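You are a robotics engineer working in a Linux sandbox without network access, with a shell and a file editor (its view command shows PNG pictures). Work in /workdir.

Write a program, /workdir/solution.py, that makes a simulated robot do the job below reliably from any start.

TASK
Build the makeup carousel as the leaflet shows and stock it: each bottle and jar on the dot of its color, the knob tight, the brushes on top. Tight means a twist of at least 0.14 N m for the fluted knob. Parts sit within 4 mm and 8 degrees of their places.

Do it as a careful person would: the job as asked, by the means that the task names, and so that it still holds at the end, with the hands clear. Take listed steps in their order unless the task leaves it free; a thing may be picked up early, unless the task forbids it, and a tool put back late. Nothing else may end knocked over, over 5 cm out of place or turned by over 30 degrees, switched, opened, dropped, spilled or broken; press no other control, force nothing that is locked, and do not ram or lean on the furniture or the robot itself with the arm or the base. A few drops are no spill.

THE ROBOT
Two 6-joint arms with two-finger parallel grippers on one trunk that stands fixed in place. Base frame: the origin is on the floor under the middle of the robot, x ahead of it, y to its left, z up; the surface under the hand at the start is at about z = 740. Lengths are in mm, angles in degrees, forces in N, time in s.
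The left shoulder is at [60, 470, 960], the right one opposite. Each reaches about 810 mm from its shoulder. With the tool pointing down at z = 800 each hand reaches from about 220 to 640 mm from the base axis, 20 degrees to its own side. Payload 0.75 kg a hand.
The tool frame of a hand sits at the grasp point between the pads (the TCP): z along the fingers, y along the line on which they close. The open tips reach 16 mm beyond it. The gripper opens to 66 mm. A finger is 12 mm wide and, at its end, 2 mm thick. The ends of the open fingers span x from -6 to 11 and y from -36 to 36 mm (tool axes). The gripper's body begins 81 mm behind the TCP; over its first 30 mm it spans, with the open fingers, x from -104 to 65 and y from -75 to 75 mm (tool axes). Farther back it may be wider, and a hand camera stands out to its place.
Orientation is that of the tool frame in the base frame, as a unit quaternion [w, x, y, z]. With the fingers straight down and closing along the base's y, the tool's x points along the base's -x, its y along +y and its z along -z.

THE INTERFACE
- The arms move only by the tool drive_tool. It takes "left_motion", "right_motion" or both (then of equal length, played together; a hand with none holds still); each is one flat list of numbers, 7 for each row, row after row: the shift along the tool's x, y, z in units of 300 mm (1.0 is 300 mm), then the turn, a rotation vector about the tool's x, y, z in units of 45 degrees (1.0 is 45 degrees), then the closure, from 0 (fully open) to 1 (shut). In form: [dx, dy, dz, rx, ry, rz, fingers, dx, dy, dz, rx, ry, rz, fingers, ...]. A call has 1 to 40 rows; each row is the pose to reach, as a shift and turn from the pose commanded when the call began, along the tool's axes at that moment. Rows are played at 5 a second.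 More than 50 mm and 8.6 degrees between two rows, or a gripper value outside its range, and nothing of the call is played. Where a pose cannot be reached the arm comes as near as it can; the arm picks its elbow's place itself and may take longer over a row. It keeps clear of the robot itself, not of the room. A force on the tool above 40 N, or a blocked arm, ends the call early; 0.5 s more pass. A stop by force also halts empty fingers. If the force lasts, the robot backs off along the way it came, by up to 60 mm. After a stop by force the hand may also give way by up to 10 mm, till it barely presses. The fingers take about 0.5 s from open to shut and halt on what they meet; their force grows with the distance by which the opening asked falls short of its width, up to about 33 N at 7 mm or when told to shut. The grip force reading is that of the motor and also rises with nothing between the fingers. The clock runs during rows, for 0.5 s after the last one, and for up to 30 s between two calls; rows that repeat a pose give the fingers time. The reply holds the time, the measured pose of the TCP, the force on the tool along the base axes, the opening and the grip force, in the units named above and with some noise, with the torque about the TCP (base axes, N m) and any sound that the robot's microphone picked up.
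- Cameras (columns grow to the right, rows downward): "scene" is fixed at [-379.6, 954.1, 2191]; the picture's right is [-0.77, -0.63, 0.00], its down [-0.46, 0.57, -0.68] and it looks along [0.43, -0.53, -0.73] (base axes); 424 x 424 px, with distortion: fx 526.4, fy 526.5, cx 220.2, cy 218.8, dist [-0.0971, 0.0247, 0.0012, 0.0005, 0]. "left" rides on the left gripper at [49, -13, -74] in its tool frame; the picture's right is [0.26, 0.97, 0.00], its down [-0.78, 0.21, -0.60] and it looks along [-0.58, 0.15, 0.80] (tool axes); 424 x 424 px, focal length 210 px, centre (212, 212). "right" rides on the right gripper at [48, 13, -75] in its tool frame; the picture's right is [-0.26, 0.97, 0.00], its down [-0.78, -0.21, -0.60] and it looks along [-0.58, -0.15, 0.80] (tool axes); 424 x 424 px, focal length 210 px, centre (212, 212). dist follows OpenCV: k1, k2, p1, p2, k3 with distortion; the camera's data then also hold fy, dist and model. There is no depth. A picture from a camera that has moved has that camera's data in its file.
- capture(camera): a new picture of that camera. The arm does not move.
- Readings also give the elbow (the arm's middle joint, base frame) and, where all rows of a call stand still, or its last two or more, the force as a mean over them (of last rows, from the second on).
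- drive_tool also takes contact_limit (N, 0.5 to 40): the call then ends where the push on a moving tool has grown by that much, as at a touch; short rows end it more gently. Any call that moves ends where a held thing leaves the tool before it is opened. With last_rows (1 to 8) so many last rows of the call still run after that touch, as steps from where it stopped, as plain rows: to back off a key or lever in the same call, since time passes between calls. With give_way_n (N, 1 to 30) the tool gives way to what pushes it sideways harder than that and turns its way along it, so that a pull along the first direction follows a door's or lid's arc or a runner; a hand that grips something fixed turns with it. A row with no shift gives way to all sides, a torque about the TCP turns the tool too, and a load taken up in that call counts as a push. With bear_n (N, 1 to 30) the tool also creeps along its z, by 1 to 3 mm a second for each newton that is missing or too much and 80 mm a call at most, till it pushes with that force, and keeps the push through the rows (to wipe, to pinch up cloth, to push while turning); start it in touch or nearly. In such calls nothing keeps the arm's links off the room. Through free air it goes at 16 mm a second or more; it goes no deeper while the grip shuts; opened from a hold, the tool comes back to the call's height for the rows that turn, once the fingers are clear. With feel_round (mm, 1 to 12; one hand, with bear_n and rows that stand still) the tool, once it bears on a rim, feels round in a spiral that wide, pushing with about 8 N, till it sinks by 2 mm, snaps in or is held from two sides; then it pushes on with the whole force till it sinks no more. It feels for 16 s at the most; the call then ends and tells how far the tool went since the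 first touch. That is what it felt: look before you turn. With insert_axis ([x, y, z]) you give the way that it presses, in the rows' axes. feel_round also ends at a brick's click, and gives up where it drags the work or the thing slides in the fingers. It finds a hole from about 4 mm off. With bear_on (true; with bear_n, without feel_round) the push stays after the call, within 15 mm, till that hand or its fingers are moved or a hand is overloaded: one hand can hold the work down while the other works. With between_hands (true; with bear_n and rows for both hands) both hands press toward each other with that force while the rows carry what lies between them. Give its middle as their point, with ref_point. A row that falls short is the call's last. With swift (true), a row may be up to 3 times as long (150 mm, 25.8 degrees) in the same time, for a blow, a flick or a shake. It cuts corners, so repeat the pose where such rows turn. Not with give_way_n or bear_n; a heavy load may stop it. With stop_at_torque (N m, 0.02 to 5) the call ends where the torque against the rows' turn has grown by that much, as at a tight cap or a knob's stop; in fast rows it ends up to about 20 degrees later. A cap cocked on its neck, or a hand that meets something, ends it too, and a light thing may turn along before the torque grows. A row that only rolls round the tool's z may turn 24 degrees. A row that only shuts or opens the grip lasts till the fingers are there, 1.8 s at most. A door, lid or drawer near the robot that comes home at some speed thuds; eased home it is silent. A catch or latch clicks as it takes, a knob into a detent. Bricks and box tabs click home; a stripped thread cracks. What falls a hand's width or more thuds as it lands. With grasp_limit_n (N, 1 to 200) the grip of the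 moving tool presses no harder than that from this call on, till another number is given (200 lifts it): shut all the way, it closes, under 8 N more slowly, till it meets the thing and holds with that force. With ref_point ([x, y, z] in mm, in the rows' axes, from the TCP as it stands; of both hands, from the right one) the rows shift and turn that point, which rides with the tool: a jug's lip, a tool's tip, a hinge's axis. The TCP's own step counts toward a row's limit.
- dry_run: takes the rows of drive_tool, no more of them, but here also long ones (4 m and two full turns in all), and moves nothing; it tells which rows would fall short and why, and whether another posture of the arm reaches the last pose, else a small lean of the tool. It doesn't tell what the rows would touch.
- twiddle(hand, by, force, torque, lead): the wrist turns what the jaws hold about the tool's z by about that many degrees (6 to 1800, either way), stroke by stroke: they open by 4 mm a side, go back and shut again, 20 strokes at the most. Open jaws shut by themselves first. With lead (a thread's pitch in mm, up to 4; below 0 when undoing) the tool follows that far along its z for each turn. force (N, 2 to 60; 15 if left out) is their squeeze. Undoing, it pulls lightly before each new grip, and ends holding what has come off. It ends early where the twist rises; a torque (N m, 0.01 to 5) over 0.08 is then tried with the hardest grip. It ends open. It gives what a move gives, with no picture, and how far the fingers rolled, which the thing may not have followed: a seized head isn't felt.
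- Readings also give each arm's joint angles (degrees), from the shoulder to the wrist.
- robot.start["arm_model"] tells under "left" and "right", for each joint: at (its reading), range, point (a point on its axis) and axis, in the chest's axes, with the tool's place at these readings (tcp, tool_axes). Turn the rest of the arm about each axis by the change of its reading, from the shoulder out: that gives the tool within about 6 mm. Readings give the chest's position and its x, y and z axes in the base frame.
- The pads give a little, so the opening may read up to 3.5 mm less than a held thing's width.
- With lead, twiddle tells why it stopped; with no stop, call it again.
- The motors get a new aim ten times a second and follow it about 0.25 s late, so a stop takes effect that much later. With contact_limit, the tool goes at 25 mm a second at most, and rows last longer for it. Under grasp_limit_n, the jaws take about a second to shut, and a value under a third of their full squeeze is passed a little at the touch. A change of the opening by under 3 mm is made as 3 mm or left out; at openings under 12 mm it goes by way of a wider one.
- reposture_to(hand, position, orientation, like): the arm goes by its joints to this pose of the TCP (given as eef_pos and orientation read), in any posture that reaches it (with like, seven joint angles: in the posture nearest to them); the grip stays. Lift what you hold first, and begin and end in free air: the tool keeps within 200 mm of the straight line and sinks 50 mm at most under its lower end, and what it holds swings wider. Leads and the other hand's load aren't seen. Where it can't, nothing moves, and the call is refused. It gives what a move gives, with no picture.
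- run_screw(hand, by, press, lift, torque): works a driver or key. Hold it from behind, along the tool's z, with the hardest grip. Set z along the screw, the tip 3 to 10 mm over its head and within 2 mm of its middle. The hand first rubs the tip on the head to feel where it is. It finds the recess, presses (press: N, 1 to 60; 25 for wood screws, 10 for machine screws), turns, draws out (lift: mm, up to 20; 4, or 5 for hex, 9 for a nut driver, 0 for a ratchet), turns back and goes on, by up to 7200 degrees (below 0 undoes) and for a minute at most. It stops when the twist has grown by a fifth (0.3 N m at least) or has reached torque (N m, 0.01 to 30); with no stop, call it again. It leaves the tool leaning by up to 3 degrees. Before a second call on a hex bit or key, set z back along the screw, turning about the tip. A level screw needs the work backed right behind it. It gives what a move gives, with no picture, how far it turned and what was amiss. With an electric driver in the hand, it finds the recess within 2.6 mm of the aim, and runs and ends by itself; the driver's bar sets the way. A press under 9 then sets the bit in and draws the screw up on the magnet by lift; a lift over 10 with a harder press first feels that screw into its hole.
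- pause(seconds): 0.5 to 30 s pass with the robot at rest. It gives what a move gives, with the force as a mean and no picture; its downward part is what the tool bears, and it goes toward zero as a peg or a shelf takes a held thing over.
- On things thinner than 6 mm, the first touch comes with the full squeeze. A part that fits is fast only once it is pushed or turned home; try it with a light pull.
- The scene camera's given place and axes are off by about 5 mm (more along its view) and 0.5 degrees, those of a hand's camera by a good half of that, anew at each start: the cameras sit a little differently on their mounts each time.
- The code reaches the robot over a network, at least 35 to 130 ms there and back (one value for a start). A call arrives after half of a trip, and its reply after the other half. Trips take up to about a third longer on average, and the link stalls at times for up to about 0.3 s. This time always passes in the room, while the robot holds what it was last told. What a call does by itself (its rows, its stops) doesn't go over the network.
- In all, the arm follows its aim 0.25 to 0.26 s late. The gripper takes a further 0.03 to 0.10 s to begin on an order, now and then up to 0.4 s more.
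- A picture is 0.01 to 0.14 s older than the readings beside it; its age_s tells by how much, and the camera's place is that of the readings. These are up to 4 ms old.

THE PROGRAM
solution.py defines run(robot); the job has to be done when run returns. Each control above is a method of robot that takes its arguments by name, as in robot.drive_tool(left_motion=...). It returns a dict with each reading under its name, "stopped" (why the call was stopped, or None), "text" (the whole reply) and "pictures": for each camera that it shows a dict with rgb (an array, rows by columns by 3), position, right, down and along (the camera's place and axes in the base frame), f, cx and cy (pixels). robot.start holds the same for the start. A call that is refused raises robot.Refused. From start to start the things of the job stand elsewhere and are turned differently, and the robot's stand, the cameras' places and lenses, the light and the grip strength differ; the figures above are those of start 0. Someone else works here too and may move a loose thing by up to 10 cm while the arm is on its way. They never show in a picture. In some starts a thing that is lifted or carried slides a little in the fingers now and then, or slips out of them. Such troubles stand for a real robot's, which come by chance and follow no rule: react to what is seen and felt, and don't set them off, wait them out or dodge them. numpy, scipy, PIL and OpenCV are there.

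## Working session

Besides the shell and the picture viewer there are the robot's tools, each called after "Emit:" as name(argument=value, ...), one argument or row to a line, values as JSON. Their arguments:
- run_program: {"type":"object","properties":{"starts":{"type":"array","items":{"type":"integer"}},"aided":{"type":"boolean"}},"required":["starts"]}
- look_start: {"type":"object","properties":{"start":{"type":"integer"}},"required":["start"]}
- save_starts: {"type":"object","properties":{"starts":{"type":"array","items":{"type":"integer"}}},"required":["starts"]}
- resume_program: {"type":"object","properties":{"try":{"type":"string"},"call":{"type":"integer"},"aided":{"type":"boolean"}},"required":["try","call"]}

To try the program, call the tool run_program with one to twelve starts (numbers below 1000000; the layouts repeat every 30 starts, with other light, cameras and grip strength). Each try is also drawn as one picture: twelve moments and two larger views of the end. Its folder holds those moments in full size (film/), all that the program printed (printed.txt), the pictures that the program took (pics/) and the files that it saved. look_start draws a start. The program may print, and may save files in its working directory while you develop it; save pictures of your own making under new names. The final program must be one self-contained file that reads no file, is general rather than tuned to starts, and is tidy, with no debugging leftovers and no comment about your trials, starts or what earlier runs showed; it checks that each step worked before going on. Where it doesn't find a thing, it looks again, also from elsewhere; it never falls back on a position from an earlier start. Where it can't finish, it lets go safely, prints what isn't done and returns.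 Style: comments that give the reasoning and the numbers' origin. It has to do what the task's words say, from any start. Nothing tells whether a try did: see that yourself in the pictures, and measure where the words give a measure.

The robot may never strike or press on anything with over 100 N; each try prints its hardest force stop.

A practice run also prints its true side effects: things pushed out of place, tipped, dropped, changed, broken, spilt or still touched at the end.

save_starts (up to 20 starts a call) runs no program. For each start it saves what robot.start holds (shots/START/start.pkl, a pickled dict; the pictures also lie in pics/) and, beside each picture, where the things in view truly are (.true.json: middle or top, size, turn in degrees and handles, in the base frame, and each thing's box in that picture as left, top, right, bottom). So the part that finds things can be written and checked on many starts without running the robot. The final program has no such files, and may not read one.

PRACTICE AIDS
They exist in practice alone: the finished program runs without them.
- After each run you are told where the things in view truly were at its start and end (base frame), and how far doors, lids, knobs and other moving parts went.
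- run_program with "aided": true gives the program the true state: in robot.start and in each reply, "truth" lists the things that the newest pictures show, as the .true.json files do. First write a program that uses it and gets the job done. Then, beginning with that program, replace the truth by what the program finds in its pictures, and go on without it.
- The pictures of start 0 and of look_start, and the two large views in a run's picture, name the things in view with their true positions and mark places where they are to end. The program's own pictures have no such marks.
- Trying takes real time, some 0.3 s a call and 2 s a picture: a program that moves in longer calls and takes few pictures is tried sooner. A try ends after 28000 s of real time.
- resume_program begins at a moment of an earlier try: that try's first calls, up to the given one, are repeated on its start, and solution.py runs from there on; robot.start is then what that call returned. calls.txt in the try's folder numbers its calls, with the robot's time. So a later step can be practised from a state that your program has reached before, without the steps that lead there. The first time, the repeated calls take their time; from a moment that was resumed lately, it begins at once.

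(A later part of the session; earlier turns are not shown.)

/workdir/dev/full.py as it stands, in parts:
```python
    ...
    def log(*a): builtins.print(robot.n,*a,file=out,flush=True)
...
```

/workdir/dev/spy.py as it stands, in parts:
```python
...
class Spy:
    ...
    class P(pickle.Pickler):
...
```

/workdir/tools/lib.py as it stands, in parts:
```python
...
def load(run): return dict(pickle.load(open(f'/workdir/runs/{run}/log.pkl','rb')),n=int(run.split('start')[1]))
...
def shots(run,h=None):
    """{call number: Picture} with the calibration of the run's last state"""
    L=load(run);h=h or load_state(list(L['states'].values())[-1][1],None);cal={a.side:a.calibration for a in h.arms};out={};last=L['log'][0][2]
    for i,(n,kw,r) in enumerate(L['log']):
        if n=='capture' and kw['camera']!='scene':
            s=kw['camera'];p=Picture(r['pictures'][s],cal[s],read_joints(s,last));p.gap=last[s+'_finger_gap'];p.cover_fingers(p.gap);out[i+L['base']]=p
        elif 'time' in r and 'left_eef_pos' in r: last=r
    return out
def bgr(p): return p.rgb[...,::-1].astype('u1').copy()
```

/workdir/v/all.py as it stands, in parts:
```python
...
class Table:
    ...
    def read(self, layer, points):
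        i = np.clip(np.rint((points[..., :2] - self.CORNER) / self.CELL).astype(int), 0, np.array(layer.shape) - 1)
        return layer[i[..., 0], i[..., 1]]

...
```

```bash
cd /workdir; cat src/l_job.py; cat dev/full.py dev/spy.py tools/lib.py tools/build.py
```

```text
# -------------------------------------------------------------------------------- the job

COMFORT = 4.0   # plans that cost more are at the edge of the reach: the thing is moved nearer first
THREAD = 6.3    # how far above the deck the knob rests on the stud before it is turned
STROKE = 150    # how far the wrist rolls each way to turn the knob
TIGHT = 0.21    # N m: the 0.14 that is asked for, and twice the error of the wrist's measure


class Job(Hands):
    """The steps of the leaflet."""

    def __init__(self, robot):
        super().__init__(robot)
        self.keep_clear = []

    def persist(self, step, thing, *details):
        """Does a step; after a trouble, puts things in order, looks again and tries anew."""
        for attempt in range(5):
            try:
                return step(thing, *details)
            except Trouble as trouble:
                print("%s; trying again" % trouble)
                self.recover(thing)
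        raise Trouble("the %s would not go into its place" % thing.name)

    def recover(self, thing):
        for arm in self.arms:
            if arm.grips:
                arm.line(raised(arm.T, 5), 6, free=False)
                self.set_down(arm, self.planner.parking(arm.held, self.keep_clear, arm, arm)[0])
            elif arm.held:
                arm.held.put(upright(*arm.held.spot, TABLE_Z))
                arm.held = None
                self.log("DROPPED", thing.name, arm.T[:3, 3])
                self.seen(arm)
            if arm.closure == 1:
                arm.open_to(max(arm.gap, thing.kind.grip.width) + 12)
        self.find_again(thing.parent if thing.parent and thing.kind is DIVIDER else thing)

    def stow(self, thing, seat=None, tilts=TILTS):
        """Puts a thing elsewhere on the table; with a seat, where an arm can take it on to that."""
        mover = self.nearer_arm(thing.spot)
        for taker in self.arms[::-1] if seat else [mover]:
            for parking in self.planner.parking(thing, self.keep_clear, mover, taker):
                plan, here = self.planner.plan(thing, parking), thing.T
                thing.put(parking.T)
                onward = plan and (not seat or self.planner.plan(thing, seat, tilts=tilts))
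                thing.put(here)
                if onward:
                    self.log("stow", thing.name, plan.arm.side, round(plan.cost, 1), parking.T[:2, 3])
                    self.pick(thing, plan)
                    return self.set_down(plan.arm, parking)
        raise Trouble("there is no place to put the " + thing.name)

    def prepare(self, thing, seat, tilts=TILTS):
        """A plan that takes a thing to a seat, after moving it nearer if need be."""
        plan = self.planner.plan(thing, seat, tilts=tilts)
        if thing.parent is None and (plan is None or plan.cost > COMFORT):
            self.stow(thing, seat, tilts)
            plan = self.planner.plan(thing, seat, tilts=tilts)
        if plan is None:
            raise Trouble("neither arm can bring the %s to its place" % thing.name)
        self.log("plan", thing.name, plan.arm.side, round(plan.cost, 1), round(180 - lean_of(plan.grasp)))
        return plan

    def place_foot(self, foot):
        """Clears a site that both arms reach well, and slides the foot there."""
        spot, self.keep_clear, blockers = self.planner.site()
        for thing in blockers:
            self.persist(self.stow, thing)
        if norm(spot - foot.spot) > 1:
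            # It weighs more than an outstretched arm can lift.
            seat = Seat(None, upright(*spot, TABLE_Z))
            plan = self.planner.plan(foot, seat, lift=30)
            if plan is None:
                raise Trouble("neither arm can move the foot")
            arm = plan.arm
            self.pick(foot, plan)
            seat = self.planner.best_turn(arm, seat, lift=30)
            arm.line(self.at(arm, seat, 1), 7, free=False)
            self.log("slid", offset(seat.T, foot.T), arm.reply[arm.side + "_force"])
            self.release(arm, seat)
            self.spot(foot, arm.look(), 6)
        self.keep_clear = [(foot.spot, TURNTABLE.radius + 25)]

    def fit(self, thing, seat):
        plan = self.prepare(thing, seat)
        arm, guide = plan.arm, seat.guide
        if guide.kind is FOOT:   # the load will hide it
            if not self.spot(guide, self.view(arm, guide.T[:3, 3], 260), 8):
                self.find_again(guide)
        self.pick(thing, plan)
        seat = self.bring(arm, seat)
        self.enter(arm, seat)
        # What sticks in the last part of the way drops home as the fingers open.
        if self.lower(arm, seat) > 12:
            raise Trouble("the %s sticks" % thing.name)
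        self.release(arm, seat)
        self.check_seated(arm, thing, seat)

    def check_seated(self, arm, thing, seat):
        picture = arm.look()
        self.spot(seat.guide, picture)
        fit = self.world.sight(thing, picture, 2, (0.7, 0.7, 4, 0.7, 0.7, 2))
        self.log("after", offset(seat.T, picture.camera @ fit.T), round(fit.match, 2), round(fit.visible, 2))

    def fit_all(self, things, seats):
        """Fills seats with things that are all alike."""
        things, seats = list(things), list(seats)
        while things:
            plans = [[self.planner.plan(thing, seat) for seat in seats] for thing in things]
            costs = np.array([[plan.cost if plan else 100 for plan in row] for row in plans])
            # Of the best pairing, the hardest pair goes first, while there is the most room.
            i, j = max(zip(*linear_sum_assignment(costs)), key=lambda pair: costs[pair] % 100)
            thing = things.pop(i)
            self.persist(self.fit, thing, seats.pop(j))
            self.mark(thing.name)

    def pockets(self, pictures):
        """The pocket for each kind of bottle and jar, by the colour of its dot."""
        tints, seats = self.world.dot_colours(pictures), {}
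        turntable = self.world.one(TURNTABLE)
        self.log("dots", np.array([t if t is not None else np.zeros(3) for t in tints]).ravel())

        def mismatch(kind, i):
            return 0 if tints[i] is None else norm((tints[i] - PAINTS[kind.shape.solids[0][0]]) * (1, 1, 0.5)) ** 2

        for kinds in (JARS, LACQUERS, [PERFUME], FOUNDATIONS):
            fitting = [i for i, (_, name) in enumerate(POCKETS) if kinds[0].name.endswith(name)]
            order = min(itertools.permutations(fitting), key=lambda order: sum(map(mismatch, kinds, order)))
            for kind, i in zip(kinds, order):
                seats[kind] = Seat(turntable, upright(*POCKETS[i][0], FLOOR), kind.period, POCKET_TOP - FLOOR, turntable)
            self.log("order", order)
        return seats

    @contextlib.contextmanager
    def braced(self, arm):
        """An arm pinches a divider meanwhile, so that the carousel cannot turn."""
        _, divider, grasp = self.planner.brace(arm)
        self.travel(arm, divider.T @ grasp @ pose((0, 0, -70)))
        arm.open_to(OPEN)
        self.spot(self.world.one(TURNTABLE), arm.look())
        arm.open_to(BRACE_GAP)
        arm.line(divider.T @ grasp @ pose((0, 0, -25)), 10)
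        arm.line(divider.T @ grasp, 6)
        arm.settle(divider.T @ grasp, PAD, (2, 2, 3, 3, 3, 3), 2)
        arm.shut()
        try:
            self.log("brace", arm.gap, 180 - lean_of(grasp))
            if not 1.2 < arm.gap < 6:
                raise Trouble("the fingers missed the divider")
            yield
        finally:
            arm.open_to(BRACE_GAP)
            arm.line(arm.T @ pose((0, 0, -70)), 10)

    def knob_height(self, knob, picture):
        """Sees how far above the deck the knob is on its stud."""
        deck, fits = knob.parent, []
        self.spot(deck, picture)
        for height in (0, 3, THREAD):
            knob.local = upright(0, 0, DECK_FLOOR + height)
            fits.append(self.world.sight(knob, picture, 0, (0.5, 0.5, 2, 0.5, 0.5, 5)))
        fit = max(fits, key=evidence)
        knob.local = upright(0, 0, (picture.camera @ fit.T)[2, 3] - deck.T[2, 3])
        self.log("knob", round(knob.local[2, 3] - DECK_FLOOR, 1), round(fit.match, 2))
        if fit.match < 0.5:
            raise Trouble("the knob is not on its stud")
        return knob.local[2, 3] - DECK_FLOOR

    def stroke(self, arm):
        """Turns the knob as far as the wrist goes. Returns whether it has become tight."""
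        # A grip of 12 N slips at about 0.25 N m, so a long step cannot strip the thread.
        arm.shut(12)
        while arm.aim[5] < STROKE - 1:
            twist = arm.roll(min(arm.aim[5] + 60, STROKE))
            self.log("twist", round(arm.aim[5]), round(twist, 2), arm.reply[arm.side + "_torque"][2])
            if twist > 0.1:   # running free, it takes less
                arm.shut()
                twists = [0]
                # Once it bears on the deck, the twist grows by 0.01 N m a degree.
                while arm.aim[5] < STROKE + 10 and (len(twists) < 5 or max(twists[-3:]) > 0.09):
                    twists.append(arm.roll(arm.aim[5] + 4))
                    self.log("fine", round(arm.aim[5]), round(twists[-1], 2), arm.reply[arm.side + "_torque"][2])
                    if min(twists[-2:]) > TIGHT:
                        return True
                arm.shut(12)
        return False

    def tighten(self, knob):
        helper, arm = self.arms

        def on_knob(above):
            q = arm.reading_for(leaning(carry(knob.T, UP * (KNOB.grip.points[0][2] + PAD[2] + above)), 0, 0))
            return arm.calibration.tool(np.r_[q[:5], -STROKE])

        self.park(arm)
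        with self.braced(helper):
            self.travel(arm, on_knob(45))
            arm.open_to(KNOB.grip.width + 18)
            try:
                self.knob_height(knob, arm.look())
                arm.line(on_knob(0), 8)
                for _ in range(14):   # twice as many strokes as the thread is long
                    arm.settle(on_knob(0), PAD * (0, 0, 1), (1.7, 1.7, 3, 1.5, 1.5, 10), 3)
                    tight = self.stroke(arm)
                    arm.roll(arm.q[5])
                    arm.open_to(KNOB.grip.width + 14)
                    arm.roll(-STROKE)
                    if self.knob_height(knob, arm.look()) < 2.5 and tight:
                        return
                raise Trouble("the knob does not get tight")
            finally:
                arm.open_to(KNOB.grip.width + 14)
                arm.line(raised(arm.T, 45), 12)
                self.park(arm)

    def build(self):
        pictures = self.survey()
        self.mark("survey")
        one, every = self.world.one, self.world.all
        foot, turntable, column, deck = one(FOOT), one(TURNTABLE), one(COLUMN), one(DECK)
        pockets = self.pockets(pictures)
        self.persist(self.place_foot, foot)
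        self.mark("foot")
        self.fit_all(every(RING), [Seat(foot, upright(0, 0, 14), 0, 37, foot)])
        # Turned so that the left hand can later hold a divider with an easy wrist.
        yaw = heading(SHOULDER["left"][:2] - foot.spot) - 52 - yaw_of(foot.T)
        self.fit_all([turntable], [Seat(foot, upright(0, 0, 26, yaw), 90, 25, foot)])
        for kind, seat in pockets.items():
            self.fit_all(every(kind), [seat])
        self.fit_all([column], [Seat(turntable, upright(0, 0, FLOOR), 90, 32, turntable)])
        self.fit_all(every(DIVIDER), [Seat(turntable, upright(0, 0, 0, yaw) @ upright(60.5, 0, FLOOR), 360, 100, turntable)
                                      for yaw in range(0, 360, 90)])
        self.fit_all([deck], [Seat(column, upright(0, 0, 102), 90, 5, turntable)])
        self.fit_all(every(KNOB), [Seat(deck, upright(0, 0, DECK_FLOOR + THREAD), 0, 7.2, deck)])
        self.tighten(one(KNOB))
        self.mark("tight")
        self.fit_all(every(BRUSH), [Seat(deck, upright(*at, DECK_FLOOR), 0, 13, deck) for at in CUPS])
        for arm in self.arms:
            self.park(arm)
def run(robot):
    import builtins,traceback
    robot=Spy(robot);states={};t0=time.time();count=collections.Counter();out=open('log.txt','w');said=[]
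    def log(*a): builtins.print(robot.n,*a,file=out,flush=True)
    def say(*a): log('SAY',*a);said.append(' '.join(map(str,(robot.n,*a))))
    globals()['print']=say
    Hands.log=lambda s,*a:log(*a)
    def mark(s,k): count[k]+=1;k+=str(count[k]);states[k]=(robot.n,save_state(s,robot));log('MARK',k,round(time.time()-t0))
    Hands.mark=mark
    def text(r): return [l for l in r['text'].split('\n') if not l.startswith(('left','right','time','chest'))]
    def seen(s,arm): log(text(arm.reply));robot.capture(camera='scene');s.mark('drop')
    Hands.seen=seen
    h=Job(robot)
    try: h.build()
    except Exception as e: log(traceback.format_exc());said.append('END %r %s'%(e,[f.name for f in traceback.extract_tb(e.__traceback__)][2:]))
    mark(h,'end');robot.dump(states=states);builtins.print(*[s[:200] for s in said[-6:]],sep='\n')
import pickle, time, io, os, sys
np.set_printoptions(linewidth=200,suppress=True,precision=2)
class Spy:
    def __init__(s,robot):
        s._r=robot;s.start=robot.start;s.Refused=robot.Refused;s.log=[('start',{},robot.start)];s.base=0
    def __getattr__(s,name):
        f=getattr(s._r,name)
        def call(**kw):
            r=f(**kw);s.log.append((name,kw,r));return r
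        return call
    @property
    def n(s): return s.base+len(s.log)-1
    def dump(s,**extra): pickle.dump(dict(log=s.log,base=s.base,**extra),open('log.pkl','wb'))
def _kinds():
    return {('%s%d'%(k.name,k is EMPTY_RACK)):k for k in KIT+[DIVIDER,EMPTY_RACK]}
def save_state(obj,robot):
    class P(pickle.Pickler):
        def persistent_id(s,o):
            if o is robot: return 'robot'
            if isinstance(o,Kind): return '%s%d'%(o.name,o is EMPTY_RACK)
            if isinstance(o,type) and globals().get(o.__name__) is o and o.__module__==Kind.__module__: return 'class '+o.__name__
    f=io.BytesIO();P(f).dump(obj);return f.getvalue()
def load_state(b,robot):
    class U(pickle.Unpickler):
        def persistent_load(s,k): return robot if k=='robot' else globals()[k[6:]] if k.startswith('class ') else _kinds()[k]
    return U(io.BytesIO(b)).load()
def resume(robot,run,key):
    n,b=pickle.load(open(f'/workdir/runs/{run}/log.pkl','rb'))['states'][key];robot.base=n
    return load_state(b,robot)
import sys,pickle,glob,time,json
sys.path.insert(0,'/workdir/tools')
from mont import mont
exec(compile(''.join(open(f).read() for f in sorted(glob.glob('/workdir/src/*.py'))),'/workdir/v/all.py','exec'))
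open('/workdir/v/all.py','w').write(''.join(open(f).read() for f in sorted(glob.glob('/workdir/src/*.py'))))
np.set_printoptions(linewidth=200,suppress=True,precision=2)
def draw(p,items,size=620,box=None,gamma=.8):
    px=np.vstack([p.outline(m[s],T)[0] for sh,T in items for m,s in [p.visible(sh,T)]]+[np.zeros((0,2))])
    if box is None: c=(px.min(0)+px.max(0))/2;r=(px.max(0)-px.min(0)).max()/2+8
    else: c=np.array(box[:2],float);r=box[2]
    z=size/2/r;M=np.array([[z,0,size/2-z*c[0]],[0,z,size/2-z*c[1]]])
    im=cv2.warpAffine((255*(p.rgb[...,::-1]/255)**gamma).astype('u1'),M,(size,size),flags=cv2.INTER_CUBIC)
    for q in px: cv2.circle(im,tuple(np.rint((q*z+M[:,2])*16).astype(int)),14,(0,0,255),-1,cv2.LINE_AA,4)
    return im
def survey_pictures(L):
    cal={s:Calibration(s) for s in SHOULDER};P=[];S0=[]
    for side in cal:
        S=[s for s in L["shots"] if s[0]==side];d=dict(S[0][3]["pictures"][side]);d["rgb"]=np.mean([s[3]["pictures"][side]["rgb"] for s in S],0)
        f=Picture(d,None,None).fit(fingers_shape(S[0][2]),inverse(camera_mount(side)),firmness(Calibration.SPREAD[12:]),reaches=(24,16,10,6,4,3,2,1.5,1.5))
        S0.append(Sighting(cal[side],S[0][1],None,f))
    adjust(S0,{})
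    for side,q,gap,r in L["shots"]:
        p=Picture(r["pictures"][side],cal[side],q);p.cover_fingers(gap);P.append(p)
    return cal,P,S0
def load(run): return dict(pickle.load(open(f'/workdir/runs/{run}/log.pkl','rb')),n=int(run.split('start')[1]))
def truth(L):
    out={}
    for n,kw,r in L['log']:
        for t in r.get('truth') or []: out[(t['name'],*t['centre'])]=t
    return list(out.values())
exec(open('/workdir/dev/spy.py').read())
def state(run,key): return load_state(load(run)['states'][key][1],None)
def shots(run,h=None):
    """{call number: Picture} with the calibration of the run's last state"""
    L=load(run);h=h or load_state(list(L['states'].values())[-1][1],None);cal={a.side:a.calibration for a in h.arms};out={};last=L['log'][0][2]
    for i,(n,kw,r) in enumerate(L['log']):
        if n=='capture' and kw['camera']!='scene':
            s=kw['camera'];p=Picture(r['pictures'][s],cal[s],read_joints(s,last));p.gap=last[s+'_finger_gap'];p.cover_fingers(p.gap);out[i+L['base']]=p
        elif 'time' in r and 'left_eef_pos' in r: last=r
    return out
def bgr(p): return p.rgb[...,::-1].astype('u1').copy()
import sys,glob
src=''.join(open(f).read() for f in sorted(glob.glob('/workdir/src/*.py')))
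for f in sys.argv[1:]: src+='\n\n'+open('/workdir/dev/spy.py').read()+'\n\n'+open(f'/workdir/dev/{f}.py').read()
open('/workdir/solution.py','w').write(src);compile(src,'solution.py','exec');print(len(src.splitlines()),'lines')
```

```bash
cd /workdir; for s in 0 8 26 2 4; do echo "== $s"; grep -E "twist|fine|knob |brace|SAY" runs/031_start$s/log.txt | awk '{printf "%s | ", $0} END{print ""}' | cut -c1-2600; done; ls runs/031_start0; cat runs/031_start0/printed.txt | tail -20
```

```text
== 0
86 stow knob right 0.1 [ 265. -280.] | 91 spot knob [ 0.51  1.04 -0.02  0.04] 0.95 0.56 | 93 spot knob [-0.74 -0.92 -0.04 -0.01] 0.86 0.56 | 194 SAY the yellow jar is not where it was; trying again | 537 plan knob right 0.0 0 | 541 spot knob [ 1.32 -0.72 -0.01  0.  ] 0.8 0.5 | 543 spot knob [-0.42  0.97 -0.04 -0.  ] 0.92 0.52 | 569 brace 2.7 40.0 | 574 knob 6.1 0.89 | 578 twist -89 0.09 0.03 | 579 twist -29 0.09 0.05 | 580 twist 31 0.07 0.05 | 581 twist 91 0.04 0.08 | 582 twist 150 0.06 0.01 | 587 knob 4.1 0.93 | 589 twist -90 0.1 0.06 | 591 fine -86 0.05 0.07 | 592 fine -82 0.09 0.09 | 593 fine -78 -0.01 0.04 | 594 fine -74 0.07 0.07 | 596 twist -14 0.09 0.08 | 597 twist 46 0.08 0.07 | 598 twist 106 0.09 0.06 | 599 twist 150 0.09 0.03 | 604 knob 3.3 0.9 | 606 twist -90 0.08 0.09 | 607 twist -30 0.09 0.07 | 608 twist 30 0.05 0.06 | 609 twist 90 0.1 0.06 | 611 fine 94 0.05 0.04 | 612 fine 98 0.1 0.02 | 613 fine 102 0.11 0.05 | 614 fine 106 0.01 0.03 | 615 fine 110 0.09 0.06 | 616 fine 114 0.03 0.04 | 618 twist 150 0.09 0.04 | 623 knob 2.2 0.95 | 625 twist -90 0.09 0.08 | 626 twist -30 0.05 0.04 | 627 twist 30 0.05 0.07 | 628 twist 90 0.1 0.07 | 630 fine 94 0.07 0.05 | 631 fine 98 0.05 0.04 | 632 fine 102 0.1 0.1 | 633 fine 106 0.03 0.05 | 634 fine 110 0.05 0.03 | 635 fine 114 0.05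 0.07 | 637 twist 150 0.03 0.02 | 642 knob 1.0 0.94 | 645 twist -90 0.03 0.03 | 646 twist -30 0.09 0.04 | 647 twist 30 0.03 0.1 | 648 twist 90 0.05 0.06 | 649 twist 150 0.05 0.04 | 654 knob 0.1 0.88 | 657 twist -90 0.03 0.02 | 658 twist -30 0.01 0.06 | 659 twist 30 0.03 0.07 | 660 twist 90 0.03 0.02 | 661 twist 150 0.02 -0.01 | 666 knob -0.7 0.9 | 669 twist -90 0.06 0.02 | 670 twist -30 0.01 0.1 | 671 twist 30 0.06 0.04 | 672 twist 90 0.09 0.04 | 673 twist 150 0.11 0.08 | 675 fine 154 0.02 0.03 | 676 fine 158 0.04 0.02 | 677 fine 162 0.04 -0.03 | 683 knob -1.9 0.93 | 686 twist -90 0.13 0.12 | 688 fine -86 0.18 0.16 | 689 fine -82 0.25 0.24 | 690 fine -78 0.24 0.3 | 694 knob -2.4 0.92 | 
== 8
126 stow knob right 0.1 [ 370. -565.] | 130 spot knob [-0.08  0.08 -0.02  0.  ] 0.93 0.55 | 132 spot knob [-0.25 -0.05 -0.05  0.07] 0.85 0.56 | 317 SAY the purple lacquer slipped out of the fingers; trying again | 620 plan knob right 0.1 10 | 625 spot knob [ 0.49  0.23  0.01 -0.  ] 0.95 0.56 | 627 spot knob [ 0.18  0.06  0.04 -0.01] 0.86 0.57 | 653 brace 2.7 40.0 | 658 knob 6.0 0.89 | 661 twist -90 0.08 0.06 | 662 twist -30 0.06 0.02 | 663 twist 30 0.03 0.06 | 664 twist 90 0.06 -0.01 | 665 twist 150 0.07 0.06 | 670 knob 5.1 0.86 | 673 twist -90 0.1 0.08 | 675 fine -86 0.08 0.06 | 676 fine -82 0.1 0.03 | 677 fine -78 0.01 0.02 | 678 fine -74 0.05 0.03 | 679 fine -70 0.08 0.06 | 681 twist -10 0.1 0.03 | 683 fine -6 0.09 0.08 | 684 fine -2 0.0 0.05 | 685 fine 2 0.07 0.05 | 686 fine 6 0.06 0.05 | 688 twist 66 0.03 0.03 | 689 twist 126 0.06 0.04 | 690 twist 150 0.11 0.07 | 692 fine 154 0.02 0.04 | 693 fine 158 0.07 0.08 | 694 fine 162 0.09 0.04 | 700 knob 3.2 0.88 | 703 twist -90 0.1 0.08 | 705 fine -86 0.04 0.04 | 706 fine -82 0.05 0.08 | 707 fine -78 0.03 0.08 | 708 fine -74 0.06 0.07 |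 710 twist -14 0.1 0.09 | 712 fine -10 0.07 0.02 | 713 fine -6 0.07 0.04 | 714 fine -2 0.06 0.02 | 715 fine 2 0.08 0.06 | 717 twist 62 0.09 0.08 | 718 twist 122 0.09 0.07 | 719 twist 150 0.09 0.07 | 724 knob 2.5 0.95 | 727 twist -90 0.03 0.05 | 728 twist -30 0.05 0.05 | 729 twist 30 0.07 0.06 | 730 twist 90 0.07 0.02 | 731 twist 150 0.1 0.08 | 733 fine 154 0.07 0.05 | 734 fine 158 0.09 0.07 | 735 fine 162 0.03 0.05 | 741 knob 1.2 0.91 | 745 twist -90 0.05 0.07 | 746 twist -30 0.03 0.04 | 747 twist 30 0.02 0.06 | 748 twist 90 0.07 0.08 | 749 twist 150 0.03 0.02 | 754 knob 0.2 0.87 | 758 twist -90 0.07 0.04 | 759 twist -30 0.1 0.04 | 760 twist 30 0.03 0.07 | 761 twist 90 0.05 0.02 | 762 twist 150 0.09 0.06 | 767 knob -0.7 0.89 | 769 twist -90 0.05 0.04 | 770 twist -30 0.05 0.05 | 771 twist 30 0.09 0.06 | 772 twist 90 0.05 0.09 | 773 twist 150 0.07 0.04 | 778 knob -1.7 0.86 | 780 twist -90 0.17 0.18 | 782 fine -86 0.28 0.26 | 783 fine -82 0.3 0.29 | 787 knob -1.9 0.86 | 
== 26
92 SAY the glide ring is not where it was; trying again | 98 SAY the glide ring is not where it was; trying again | 145 SAY the glide ring is not where it was; trying again | 571 plan knob right 0.0 0 | 574 spot knob [-0.13 -0.17 -0.01 -0.01] 0.87 0.5 | 576 spot knob [-0.15 -0.41 -0.01 -0.02] 0.94 0.5 | 602 brace 2.7 35.0 | 607 knob 5.6 0.9 | 610 twist -90 0.02 0.09 | 611 twist -30 0.01 0.03 | 612 twist 30 0.02 0.05 | 613 twist 90 0.03 0.06 | 614 twist 150 0.02 0.06 | 619 knob 4.1 0.8 | 622 twist -90 -0.0 0.06 | 623 twist -30 0.02 0.05 | 624 twist 30 -0.0 0.07 | 625 twist 90 -0.0 0.08 | 626 twist 150 0.05 0.04 | 631 knob 2.9 0.82 | 634 twist -90 0.05 0.09 | 635 twist -30 0.03 0.07 | 636 twist 30 0.03 0.12 | 637 twist 90 0.05 0.09 | 638 twist 150 0.07 0.04 | 643 knob 2.3 0.86 | 645 twist -90 -0.02 0.03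 | 646 twist -30 0.05 0.06 | 647 twist 30 0.01 0.04 | 648 twist 90 -0.02 0.05 | 649 twist 150 0.01 0.04 | 654 knob 1.2 0.86 | 656 twist -90 0.0 0.06 | 657 twist -30 -0.03 0.0 | 658 twist 30 0.03 0.04 | 659 twist 90 0.02 0.05 | 660 twist 150 0.02 0.03 | 665 knob -0.2 0.89 | 670 twist -90 0.03 0.07 | 671 twist -30 0.03 0.04 | 672 twist 30 0.02 0.01 | 673 twist 90 -0.02 0.0 | 674 twist 150 -0.02 0.02 | 679 knob -0.2 0.9 | 681 twist -90 -0.02 0.04 | 682 twist -30 -0.04 -0.01 | 683 twist 30 0.01 0.03 | 684 twist 90 0.03 0.08 | 685 twist 150 0.03 0.04 | 690 knob -1.7 0.91 | 692 twist -90 0.11 0.14 | 694 fine -86 0.12 0.15 | 695 fine -82 0.2 0.23 | 696 fine -78 0.22 0.26 | 697 fine -74 0.3 0.31 | 701 knob -1.6 0.86 | 
== 2
603 plan knob right 0.0 0 | 606 spot knob [0.29 1.12 0.   0.03] 0.68 0.5 | 608 spot knob [ 0.37  0.71  0.03 -0.  ] 0.89 0.51 | 646 brace 2.8 40.0 | 651 knob 4.1 0.54 | 655 twist -90 0.01 0.08 | 656 twist -30 -0.03 0.05 | 657 twist 30 -0.02 0.08 | 658 twist 90 -0.02 0.02 | 659 twist 150 -0.0 0.08 | 664 knob 7.4 0.43 |     raise Trouble("the knob is not on its stud") | <run_path>.Trouble: the knob is not on its stud | 
== 4
66 stow knob right 0.0 [ 490. -490.] | 72 spot knob [ 0.75  1.1   0.   -0.  ] 0.88 0.5 | 74 spot knob [ 0.17 -0.47 -0.04  0.25] 0.95 0.51 | 106 SAY the foot slipped out of the fingers; trying again | 338 SAY the brown foundation is not where it was; trying again | 522 plan knob right 0.0 0 | 526 spot knob [ 0.02 -0.85 -0.01  0.  ] 0.81 0.5 | 528 spot knob [-0.16 -0.07  0.02 -0.  ] 0.91 0.5 | 555 brace 2.9 40.0 | 560 knob 5.5 0.93 | 564 twist -90 0.07 0.01 | 565 twist -30 0.07 0.03 | 566 twist 30 0.05 0.03 | 567 twist 90 0.12 0.01 | 569 fine 94 0.15 0.09 | 570 fine 98 0.07 0.02 | 571 fine 102 0.1 0.07 | 572 fine 106 0.08 0.05 | 573 fine 110 0.07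 0.08 | 574 fine 114 0.09 0.03 | 575 fine 118 0.12 0.09 | 576 fine 122 0.07 0.05 | 577 fine 126 0.12 0.07 | 578 fine 130 0.11 0.06 | 579 fine 134 0.11 0.07 | 580 fine 138 0.12 0.08 | 581 fine 142 0.09 0.01 | 582 fine 146 0.12 0.07 | 583 fine 150 0.1 0.09 | 584 fine 154 0.03 0.06 | 585 fine 158 0.07 0.01 | 586 fine 162 0.11 0.11 | 592 knob 4.3 0.9 | 594 twist -90 0.07 0.07 | 595 twist -30 0.07 0.07 | 596 twist 30 0.07 0.05 | 597 twist 90 0.03 0.07 | 598 twist 150 0.09 0.03 | 603 knob 3.3 0.92 | 605 twist -90 0.08 0.02 | 606 twist -30 0.05 0.03 | 607 twist 30 0.06 0.05 | 608 twist 90 0.03 0.03 | 609 twist 150 0.1 0.06 | 611 fine 154 0.12 0.03 | 612 fine 158 0.13 0.03 | 613 fine 162 0.05 0.04 | 619 knob 2.1 0.9 | 621 twist -90 0.05 0.06 | 622 twist -30 0.09 0.07 | 623 twist 30 0.04 0.04 | 624 twist 90 0.05 0.02 | 625 twist 150 0.08 0.08 | 630 knob 1.3 0.9 | 632 twist -90 0.07 0.05 | 633 twist -30 0.05 0.07 | 634 twist 30 0.01 0.03 | 635 twist 90 0.05 0.04 | 636 twist 150 0.05 0.04 | 641 knob 0.4 0.86 | 643 twist -90 0.05 0.06 | 644 twist -30 0.07 0.09 | 645 twist 30 0.03 0.05 | 646 twist 90 0.09 0.08 | 647 twist 150 0.09 0.02 | 652 knob -0.8 0.79 | 655 twist -90 0.05 0.04 | 656 twist -30 0.08 0.03 | 657 twist 30 0.1 0.11 | 658 twist 90 0.14 0.06 | 660 fine 94 0.08 0.02 | 661 fine 98 0.08 0.05 | 662 fine 102 0.09 0.06 | 663 fine 106 0.1 0.07 | 664 fine 110 0.06 0.06 | 665 fine 114 0.07 0.08 | 666 fine 118 0.1 0.03 | 667 fine 122 0.08 0.05 | 668 fine 126 0.1 0.02 | 669 fine 130 0.03 0.03 | 670 fine 134 0.06 0.03 | 671 fine 138 0.1 0.05 | 672 fine 142 0.05 0.07 | 673 fine 146 0.07 0.03 | 674 fine 150 0.06 0.03 | 680 knob -1.9 0.91 | 683 twist -90 0.03 0.02 |     twist = arm.roll(min(arm.aim[5] + 60, STROKE)) | 
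calls.txt
film
film.png
log.pkl
log.txt
pics
printed.txt
solution.py
194 the yellow jar is not where it was; trying again
```

```bash
cd /workdir; sed -n 1,60p runs/031_start12/log.txt | cut -c1-150
```

```text
50 MARK survey1 242
50 dots [ 0.25 -0.41 -0.35 -0.35  0.08 -0.54  0.27  0.45 -0.78  0.69  0.13 -0.9  -0.14  0.37 -0.42  0.26 -0.07 -0.5   0.32 -0.05 -0.91]
50 order (0, 1)
50 order (2, 3)
50 order (4,)
50 order (5, 6)
50 stow purple lacquer right 0.0 [ 250. -235.]
53 spot purple lacquer [ 0.03 -0.45 -0.01 -0.01] 0.96 0.78
55 spot purple lacquer [-0.43 -0.02 -0.01 -0.01] 0.92 0.78
61 grip 16.0 [ 0.1   0.58 -0.44 -0.21  0.22 -0.43]
64 held [ 0.04 -0.01  0.    0.98 -0.09  0.01] 0.95 0.53
66 lowered -2 [-0.95  0.34  0.12  0.15  0.2  -0.24] [-0.9, -0.7, 13.0]
68 stow glide ring right 0.0 [ 520. -520.]
73 spot glide ring [ 0.11  0.22 -0.06 -0.13] 0.92 0.75
75 spot glide ring [ 0.13  0.01 -0.21  0.02] 0.88 0.74
78 grip 53.4 [ 0.38 -0.17 -0.1   0.2   0.14  0.41]
84 held [-0.44  0.17  0.66 -0.09  0.09  0.03] 0.83 0.63
86 lowered -2 [ 3.48  1.1   0.43  0.08 -0.75 -0.19] [-1.2, 0.7, 7.0]
88 stow column left 0.0 [415. 515.]
93 spot column [ 0.67 -1.04  0.13 -0.38] 0.87 0.47
95 spot column [-0.15 -0.13  0.18 -0.51] 0.82 0.47
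99 grip 45.6 [-0.24  0.33 -0.64 -0.04 -0.06  0.15]
103 held [-0.98 -0.52  0.44 -0.06  0.16  0.11] 0.71 0.31
103 slid? [-1.01 -0.47  4.05 -0.11  0.07 -0.04] 0.79 0.32
105 lowered -2 [ 1.77 -2.79  2.86 -0.28 -0.26 -0.06] [-3.3, -0.8, 17.1]
107 lowered -3 [ 1.91 -2.29  2.41 -0.25 -0.66 -0.11] [-5.6, -1.1, 21.3]
109 lowered -4 [ 2.19 -1.75  2.63 -0.32 -0.6   0.05] [-4.0, -0.6, 21.1]
111 lowered -5 [ 3.95 -1.59  2.62 -0.22 -0.85 -0.25] [-3.5, -1.2, 22.4]
118 spot foot [ 0.61 -0.23 -0.36 -0.01] 0.68 1.0
120 spot foot [-0.25 -0.42 -0.35 -0.02] 0.49 0.64
120 SAY the foot is not where it was; trying again
122 spot foot [-8.88  8.49 -0.12 -0.  ] 0.77 0.97
122 found foot [415.32  78.89] 1
124 spot foot [ 0.53 -0.22 -0.34  0.  ] 0.7 0.99
126 spot foot [-0.02 -0.9  -0.33 -0.02] 0.59 0.64
126 SAY the foot is not where it was; trying again
128 spot foot [-0.08 -0.04 -0.14  0.  ] 0.74 0.98
128 found foot [415.32  79.16] 1
130 spot foot [ 0.4  -0.77 -0.36 -0.02] 0.72 1.0
132 spot foot [ 0.04 -0.54 -0.39 -0.02] 0.56 0.64
132 SAY the foot is not where it was; trying again
134 spot foot [ 0.25 -0.02 -0.13  0.01] 0.75 0.97
134 found foot [415.65  79.18] 1
136 spot foot [ 0.12 -0.89 -0.4  -0.  ] 0.73 1.0
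138 spot foot [ 0.04 -0.12 -0.37 -0.01] 0.54 0.64
138 SAY the foot is not where it was; trying again
140 spot foot [ 0.29 -0.22 -0.16  0.01] 0.71 0.98
140 found foot [415.69  78.98] 1
142 spot foot [ 0.14 -0.71 -0.36 -0.01] 0.71 1.0
144 spot foot [ 0.64 -1.07 -0.46 -0.  ] 0.74 0.66
149 grip 15.5 [ 0.27  0.12  0.19 -0.19  0.09  0.  ]
151 slid [11.99  8.24 -1.31  0.55  0.04  1.31] [-4.7, 17.6, 0.7]
154 spot foot [-2.45  1.2  -0.3   0.03] 0.63 0.62
154 MARK foot1 1077
154 plan glide ring right 1.4 0
160 spot foot [-0.36  2.36 -0.25  0.  ] 0.89 0.94
163 spot glide ring [0.32 0.22 0.02 0.01] 0.91 0.75
165 spot glide ring [-0.48  0.15  0.06 -0.02] 0.93 0.75
169 grip 53.4 [-0.52 -0.12  0.75 -0.11 -0.24  0.16]
173 held [-1.08  0.11  0.25  0.1  -1.06  0.04] 0.84 0.62
```

```bash
cd /workdir; awk '$1>=385 && $1<=445' runs/031_start12/log.txt | cut -c1-150
```

```text
386 spot turntable [-0.08  0.44 -0.37 -0.5 ] 0.74 0.43
386 after [ 0.66 -0.14 -1.94 -0.22 -0.21 -0.11] 0.83 0.64
386 MARK tan foundation1 1980
386 plan brown foundation right 0.1 10
389 spot brown foundation [ 0.34  0.62 -0.04  2.38] 0.87 0.77
391 spot brown foundation [-0.35 -0.54 -0.04 -0.51] 0.68 0.62
395 grip 17.7 [ 0.84  1.15  0.79 -0.21  0.19  0.5 ]
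398 held [ 0.39 -0.04  0.3   0.86 -0.62 -2.07] 0.69 0.43
398 slid? [-2.69 -0.95  4.41  1.31  2.59  1.28] 0.75 0.57
398 spot turntable [ 0.17 -0.68 -0.09 -0.15] 0.84 0.31
404 held [-0.1  -0.   -0.05 -0.07  1.03  0.11] 0.76 0.57
404 spot turntable [-0.36  0.02 -0.06 -0.61] 0.57 0.28
404 peck [ 0.05  1.63  7.92  0.04  0.8  -0.32] [-0.5, -0.4, 9.0]
408 held [-0.06 -0.05 -0.02 -0.1   0.47 -0.12] 0.78 0.57
408 spot turntable [-0.61  0.26 -0.02 -0.8 ] 0.66 0.28
408 peck [ 1.1  -0.63  8.27 -0.08  0.24  0.72] [0.0, -0.7, 9.3]
412 held [-0.15  0.04 -0.08  0.17  1.05  0.08] 0.72 0.58
412 slid? [ 0.99 -0.04 -1.71 -0.25  0.13 -0.75] 0.78 0.58
412 spot turntable [-0.04 -0.   -0.02 -0.28] 0.65 0.28
412 peck [ 0.71  0.77  7.74 -0.27  0.39 -0.27] [-0.2, -0.2, 8.6]
418 held [-0.03  0.01 -0.06 -0.14  0.77  0.2 ] 0.73 0.58
418 spot turntable [-0.43  0.41 -0.04  0.42] 0.53 0.28
418 peck [ 0.44  1.41  6.45  0.19  0.63 -0.5 ] [-0.2, -1.8, 7.9]
419 lowered -2 [ 5.17  2.01  5.47  0.61 -0.86 -1.08] [-0.2, 0.2, 16.5]
421 lowered -3 [ 5.39  2.75  5.21  0.64 -1.16 -0.62] [-1.2, -2.3, 13.0]
423 lowered -4 [ 8.26  2.05  6.15  0.49 -1.72 -0.45] [-0.3, -0.6, 16.2]
425 lowered -5 [ 7.98  4.01  4.25  0.56 -1.62  0.02] [0.1, 1.3, 13.6]
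429 spot turntable [ 0.83 -0.32 -0.33  0.08] 0.77 0.38
429 after [ 0.07 -0.83 -3.33  0.58 -0.19  3.17] 0.53 0.52
429 MARK brown foundation1 2091
429 plan column left 0.1 10
435 spot column [-1.97  1.03  0.03  0.7 ] 0.78 0.49
437 spot column [ 0.51 -0.67  0.05 -0.36] 0.74 0.38
444 grip 45.6 [ 0.1  -0.59  0.36 -0.06  0.73 -0.13]
```

```bash
cd /workdir; cat tools/mont.py | head -20; cat > tools/t8.py <<'E'
from lib import *
run='031_start12';P=shots(run);L=load(run)
ims=[cv2.resize(bgr(P[k]),None,fx=1.5,fy=1.5,interpolation=cv2.INTER_CUBIC) for k in (120,126,144,398,418,429)]
cv2.imwrite('/workdir/v/a.png',np.vstack([np.hstack(ims[:3]),np.hstack(ims[3:])]))
for i in (391,398,404,408,412,418,429):
    for t in L['log'][i][2].get('truth') or []:
        if 'brown' in t['name'] or 'turntable' in t['name']: print(i,{k:v for k,v in t.items() if k not in('box',)})
E
cd tools; python3 t8.py
```

```text
import sys,cv2,numpy as np
def mont(files,out,cols=3,scale=1.0,labels=None):
    ims=[]
    for i,f in enumerate(files):
        im=cv2.imread(f) if isinstance(f,str) else f
        im=cv2.resize(im,None,fx=scale,fy=scale,interpolation=cv2.INTER_CUBIC)
        lab=labels[i] if labels else (f.split('/')[-1] if isinstance(f,str) else '')
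        cv2.putText(im,str(lab),(4,14),0,0.5,(0,255,255),1)
        ims.append(im)
    h=max(i.shape[0] for i in ims);w=max(i.shape[1] for i in ims)
    rows=(len(ims)+cols-1)//cols
    M=np.zeros((rows*h,cols*w,3),np.uint8)
    for i,im in enumerate(ims): M[i//cols*h:i//cols*h+im.shape[0],i%cols*w:i%cols*w+im.shape[1]]=im
    cv2.imwrite(out,M)
if __name__=='__main__':
    mont(sys.argv[4:],sys.argv[1],int(sys.argv[2]),float(sys.argv[3]))
391 {'name': 'big turntable', 'centre': [321.0, -6.0, 785.0], 'size': [226.0, 226.0, 38.0], 'yaw': 63.0, 'tilt': 0, 'foot_top_z': [766.0, 804.0]}
398 {'name': 'big turntable', 'centre': [321.0, -6.0, 785.0], 'size': [226.0, 226.0, 38.0], 'yaw': 63.0, 'tilt': 0, 'foot_top_z': [766.0, 804.0]}
404 {'name': 'big turntable', 'centre': [320.0, -6.0, 786.0], 'size': [226.0, 226.0, 38.0], 'yaw': 63.0, 'tilt': 2, 'foot_top_z': [760.0, 812.0]}
408 {'name': 'big turntable', 'centre': [321.0, -6.0, 786.0], 'size': [226.0, 226.0, 38.0], 'yaw': 62.0, 'tilt': 1, 'foot_top_z': [763.0, 808.0]}
412 {'name': 'big turntable', 'centre': [321.0, -6.0, 786.0], 'size': [226.0, 226.0, 38.0], 'yaw': 62.0, 'tilt': 2, 'foot_top_z': [762.0, 810.0]}
418 {'name': 'big turntable', 'centre': [320.0, -6.0, 786.0], 'size': [226.0, 226.0, 38.0], 'yaw': 62.0, 'tilt': 3, 'foot_top_z': [759.0, 814.0]}
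429 {'name': 'big turntable', 'centre': [321.0, -5.0, 785.0], 'size': [226.0, 226.0, 38.0], 'yaw': 62.0, 'tilt': 0, 'foot_top_z': [766.0, 804.0]}
```

View /workdir/v/a.png

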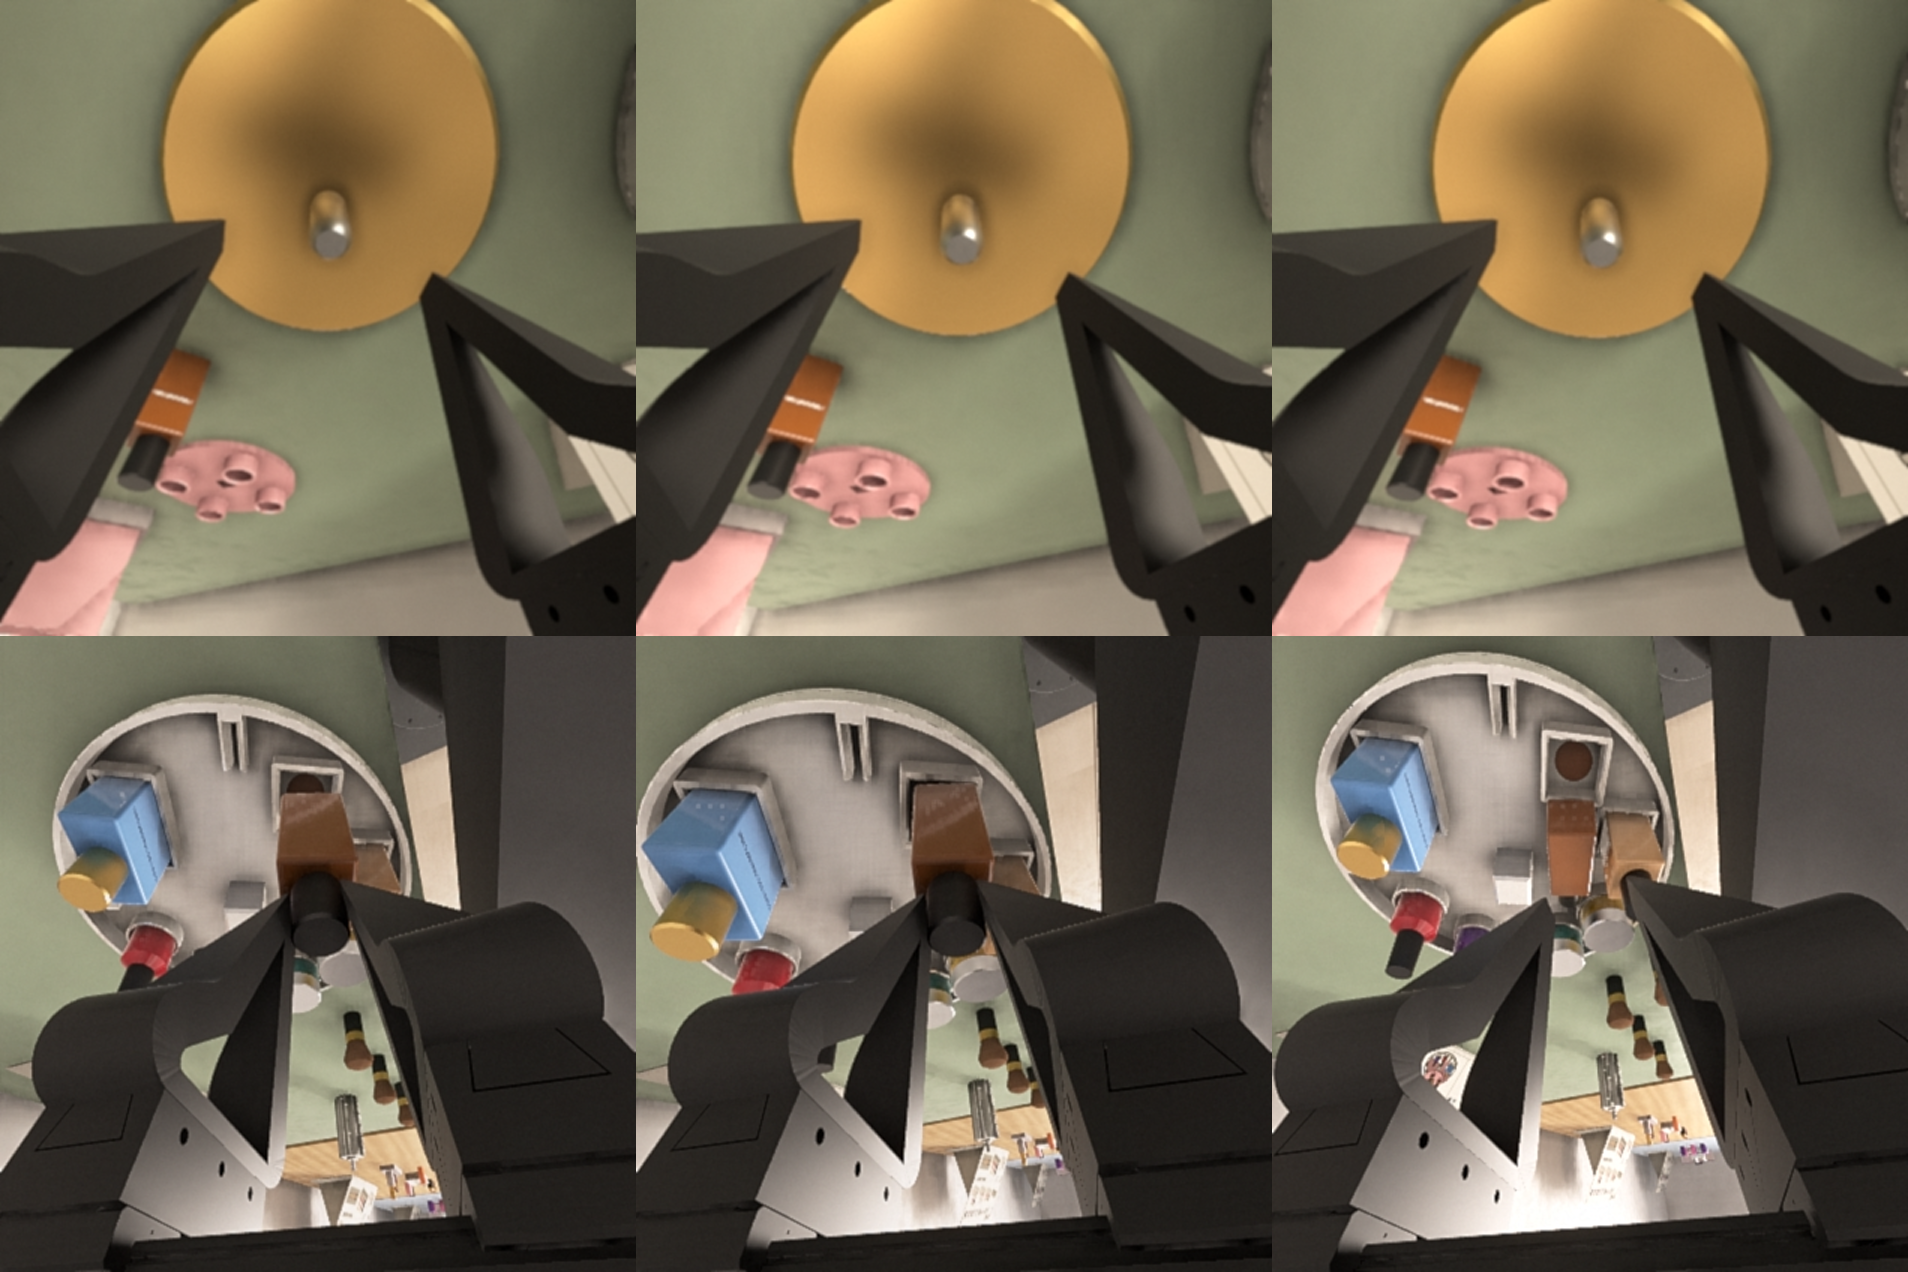

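```bash
cd /workdir; cat > tools/t8.py <<'E'
import re,glob,numpy as np
for d in sorted(glob.glob('/workdir/runs/031_*')):
    try: lines=open(d+'/log.txt').read().split('\n')
    except: continue
    name=None;prev=None;first=False
    for l in lines:
        w=l.split()
        if len(w)<2: continue
        if w[1] in('plan','stow'): name=' '.join(w[2:4]).replace(' left','').replace(' right','')
        if w[1]=='grip': first=True
        nums=lambda l:[float(x) for x in re.findall(r'-?\d+\.\d*',l)]
        if w[1]=='held':
            prev=nums(l)
            if max(abs(np.array(prev[:3])))>2 or max(abs(np.array(prev[3:6])))>4: print(d[-7:],w[0],name,'HELD',first,prev)
            first=False
        if w[1]=='slid?':
            n=nums(l);acc=n[7]*(n[6]-.25)>1.2*prev[7]*(prev[6]-.25)
            if acc: print(d[-7:],w[0],name,prev[6:],'->',n)
E
python3 tools/t8.py
```

```text
_start0 140 glide ring [0.62, 0.62] -> [-2.79, -0.18, 0.99, 0.02, -0.16, -0.28, 0.93, 0.61]
_start0 243 teal jar [0.66, 0.5] -> [0.36, 0.06, -1.89, 0.08, -0.33, 0.34, 0.89, 0.5]
_start0 748 brush [0.65, 0.66] -> [-0.56, 0.13, 1.68, -0.25, 0.78, 0.25, 0.76, 0.66]
_start1 138 glide ring [0.44, 0.63] -> [3.8, -0.2, 0.83, 0.12, -5.52, 0.02, 0.92, 0.65]
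start11 260 teal jar [0.64, 0.48] -> [6.22, -1.4, -5.77, 0.55, -11.57, 0.32, 0.74, 0.46]
start11 326 perfume [0.69, 0.42] -> [-0.45, 0.16, 2.83, -0.23, 0.2, 0.2, 0.86, 0.43]
start11 356 tan foundation [0.7, 0.51] -> [-1.71, -0.1, -0.17, 1.3, 0.09, 0.6, 0.86, 0.5]
start12 103 column [0.71, 0.31] -> [-1.01, -0.47, 4.05, -0.11, 0.07, -0.04, 0.79, 0.32]
start12 262 yellow jar [0.49, 0.5] -> [0.94, 0.25, 4.14, -0.08, -1.07, -0.0, 0.88, 0.52]
start12 398 brown foundation [0.69, 0.43] -> [-2.69, -0.95, 4.41, 1.31, 2.59, 1.28, 0.75, 0.57]
start12 541 divider [0.25, 0.39] -> [-9.41, 0.15, 1.29, -0.68, -5.51, -1.57, 0.41, 0.35]
_start2 140 glide ring [0.67, 0.63] -> [-0.32, -0.12, -0.13, 0.23, 4.67, 0.02, 0.81, 0.63]
_start2 188 turntable [0.25, 0.25] -> [1.29, -0.05, 5.8, 0.08, 0.24, 0.16, 0.88, 0.28]
_start2 497 divider [0.65, 0.41] -> [4.58, -0.21, 1.59, -0.28, 0.6, 0.03, 0.74, 0.43]
_start2 503 divider [0.57, 0.43] -> [6.9, -1.54, 8.84, -0.6, -6.45, -1.34, 0.76, 0.38]
start24 174 turntable [0.41, 0.19] -> [1.33, -0.03, 5.02, 0.04, -1.48, 0.05, 0.82, 0.21]
start26 281 teal jar [0.61, 0.52] -> [-3.59, -1.4, 4.62, 2.16, -18.87, 0.99, 0.77, 0.49]
start26 328 red lacquer [0.69, 0.69] -> [0.37, 0.13, -1.16, -0.47, -2.5, 0.21, 0.79, 0.69]
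_start4 88 knob [0.72, 0.4] -> [-0.51, -0.28, 1.15, 0.5, -0.23, -0.09, 0.83, 0.4]
_start4 138 glide ring [0.71, 0.61] -> [-0.26, -0.47, 2.25, 0.6, -1.65, 0.13, 0.94, 0.63]
_start4 217 teal jar [0.52, 0.49] -> [-0.27, -0.31, 4.57, -0.83, -1.8, 0.46, 0.89, 0.51]
_start4 291 perfume [0.52, 0.61] -> [0.34, -0.95, 4.27, -0.46, 1.25, -0.69, 0.86, 0.63]
_start4 311 tan foundation [0.65, 0.45] -> [-1.39, -0.89, 3.13, 1.23, 2.29, 1.3, 0.77, 0.47]
_start4 377 column [0.7, 0.31] -> [1.91, 0.05, 5.97, 0.08, 0.12, 0.06, 0.83, 0.32]
_start8 190 glide ring HELD True [-2.71, 0.01, -0.46, 0.07, -3.02, 0.05, 0.79, 0.63]
_start8 224 turntable [0.44, 0.17] -> [1.99, 0.43, 4.68, 0.3, -2.62, 0.16, 0.86, 0.18]
_start8 582 divider [0.55, 0.37] -> [9.36, 0.23, 14.99, -1.33, -13.34, 0.22, 1.0, 0.4]
```

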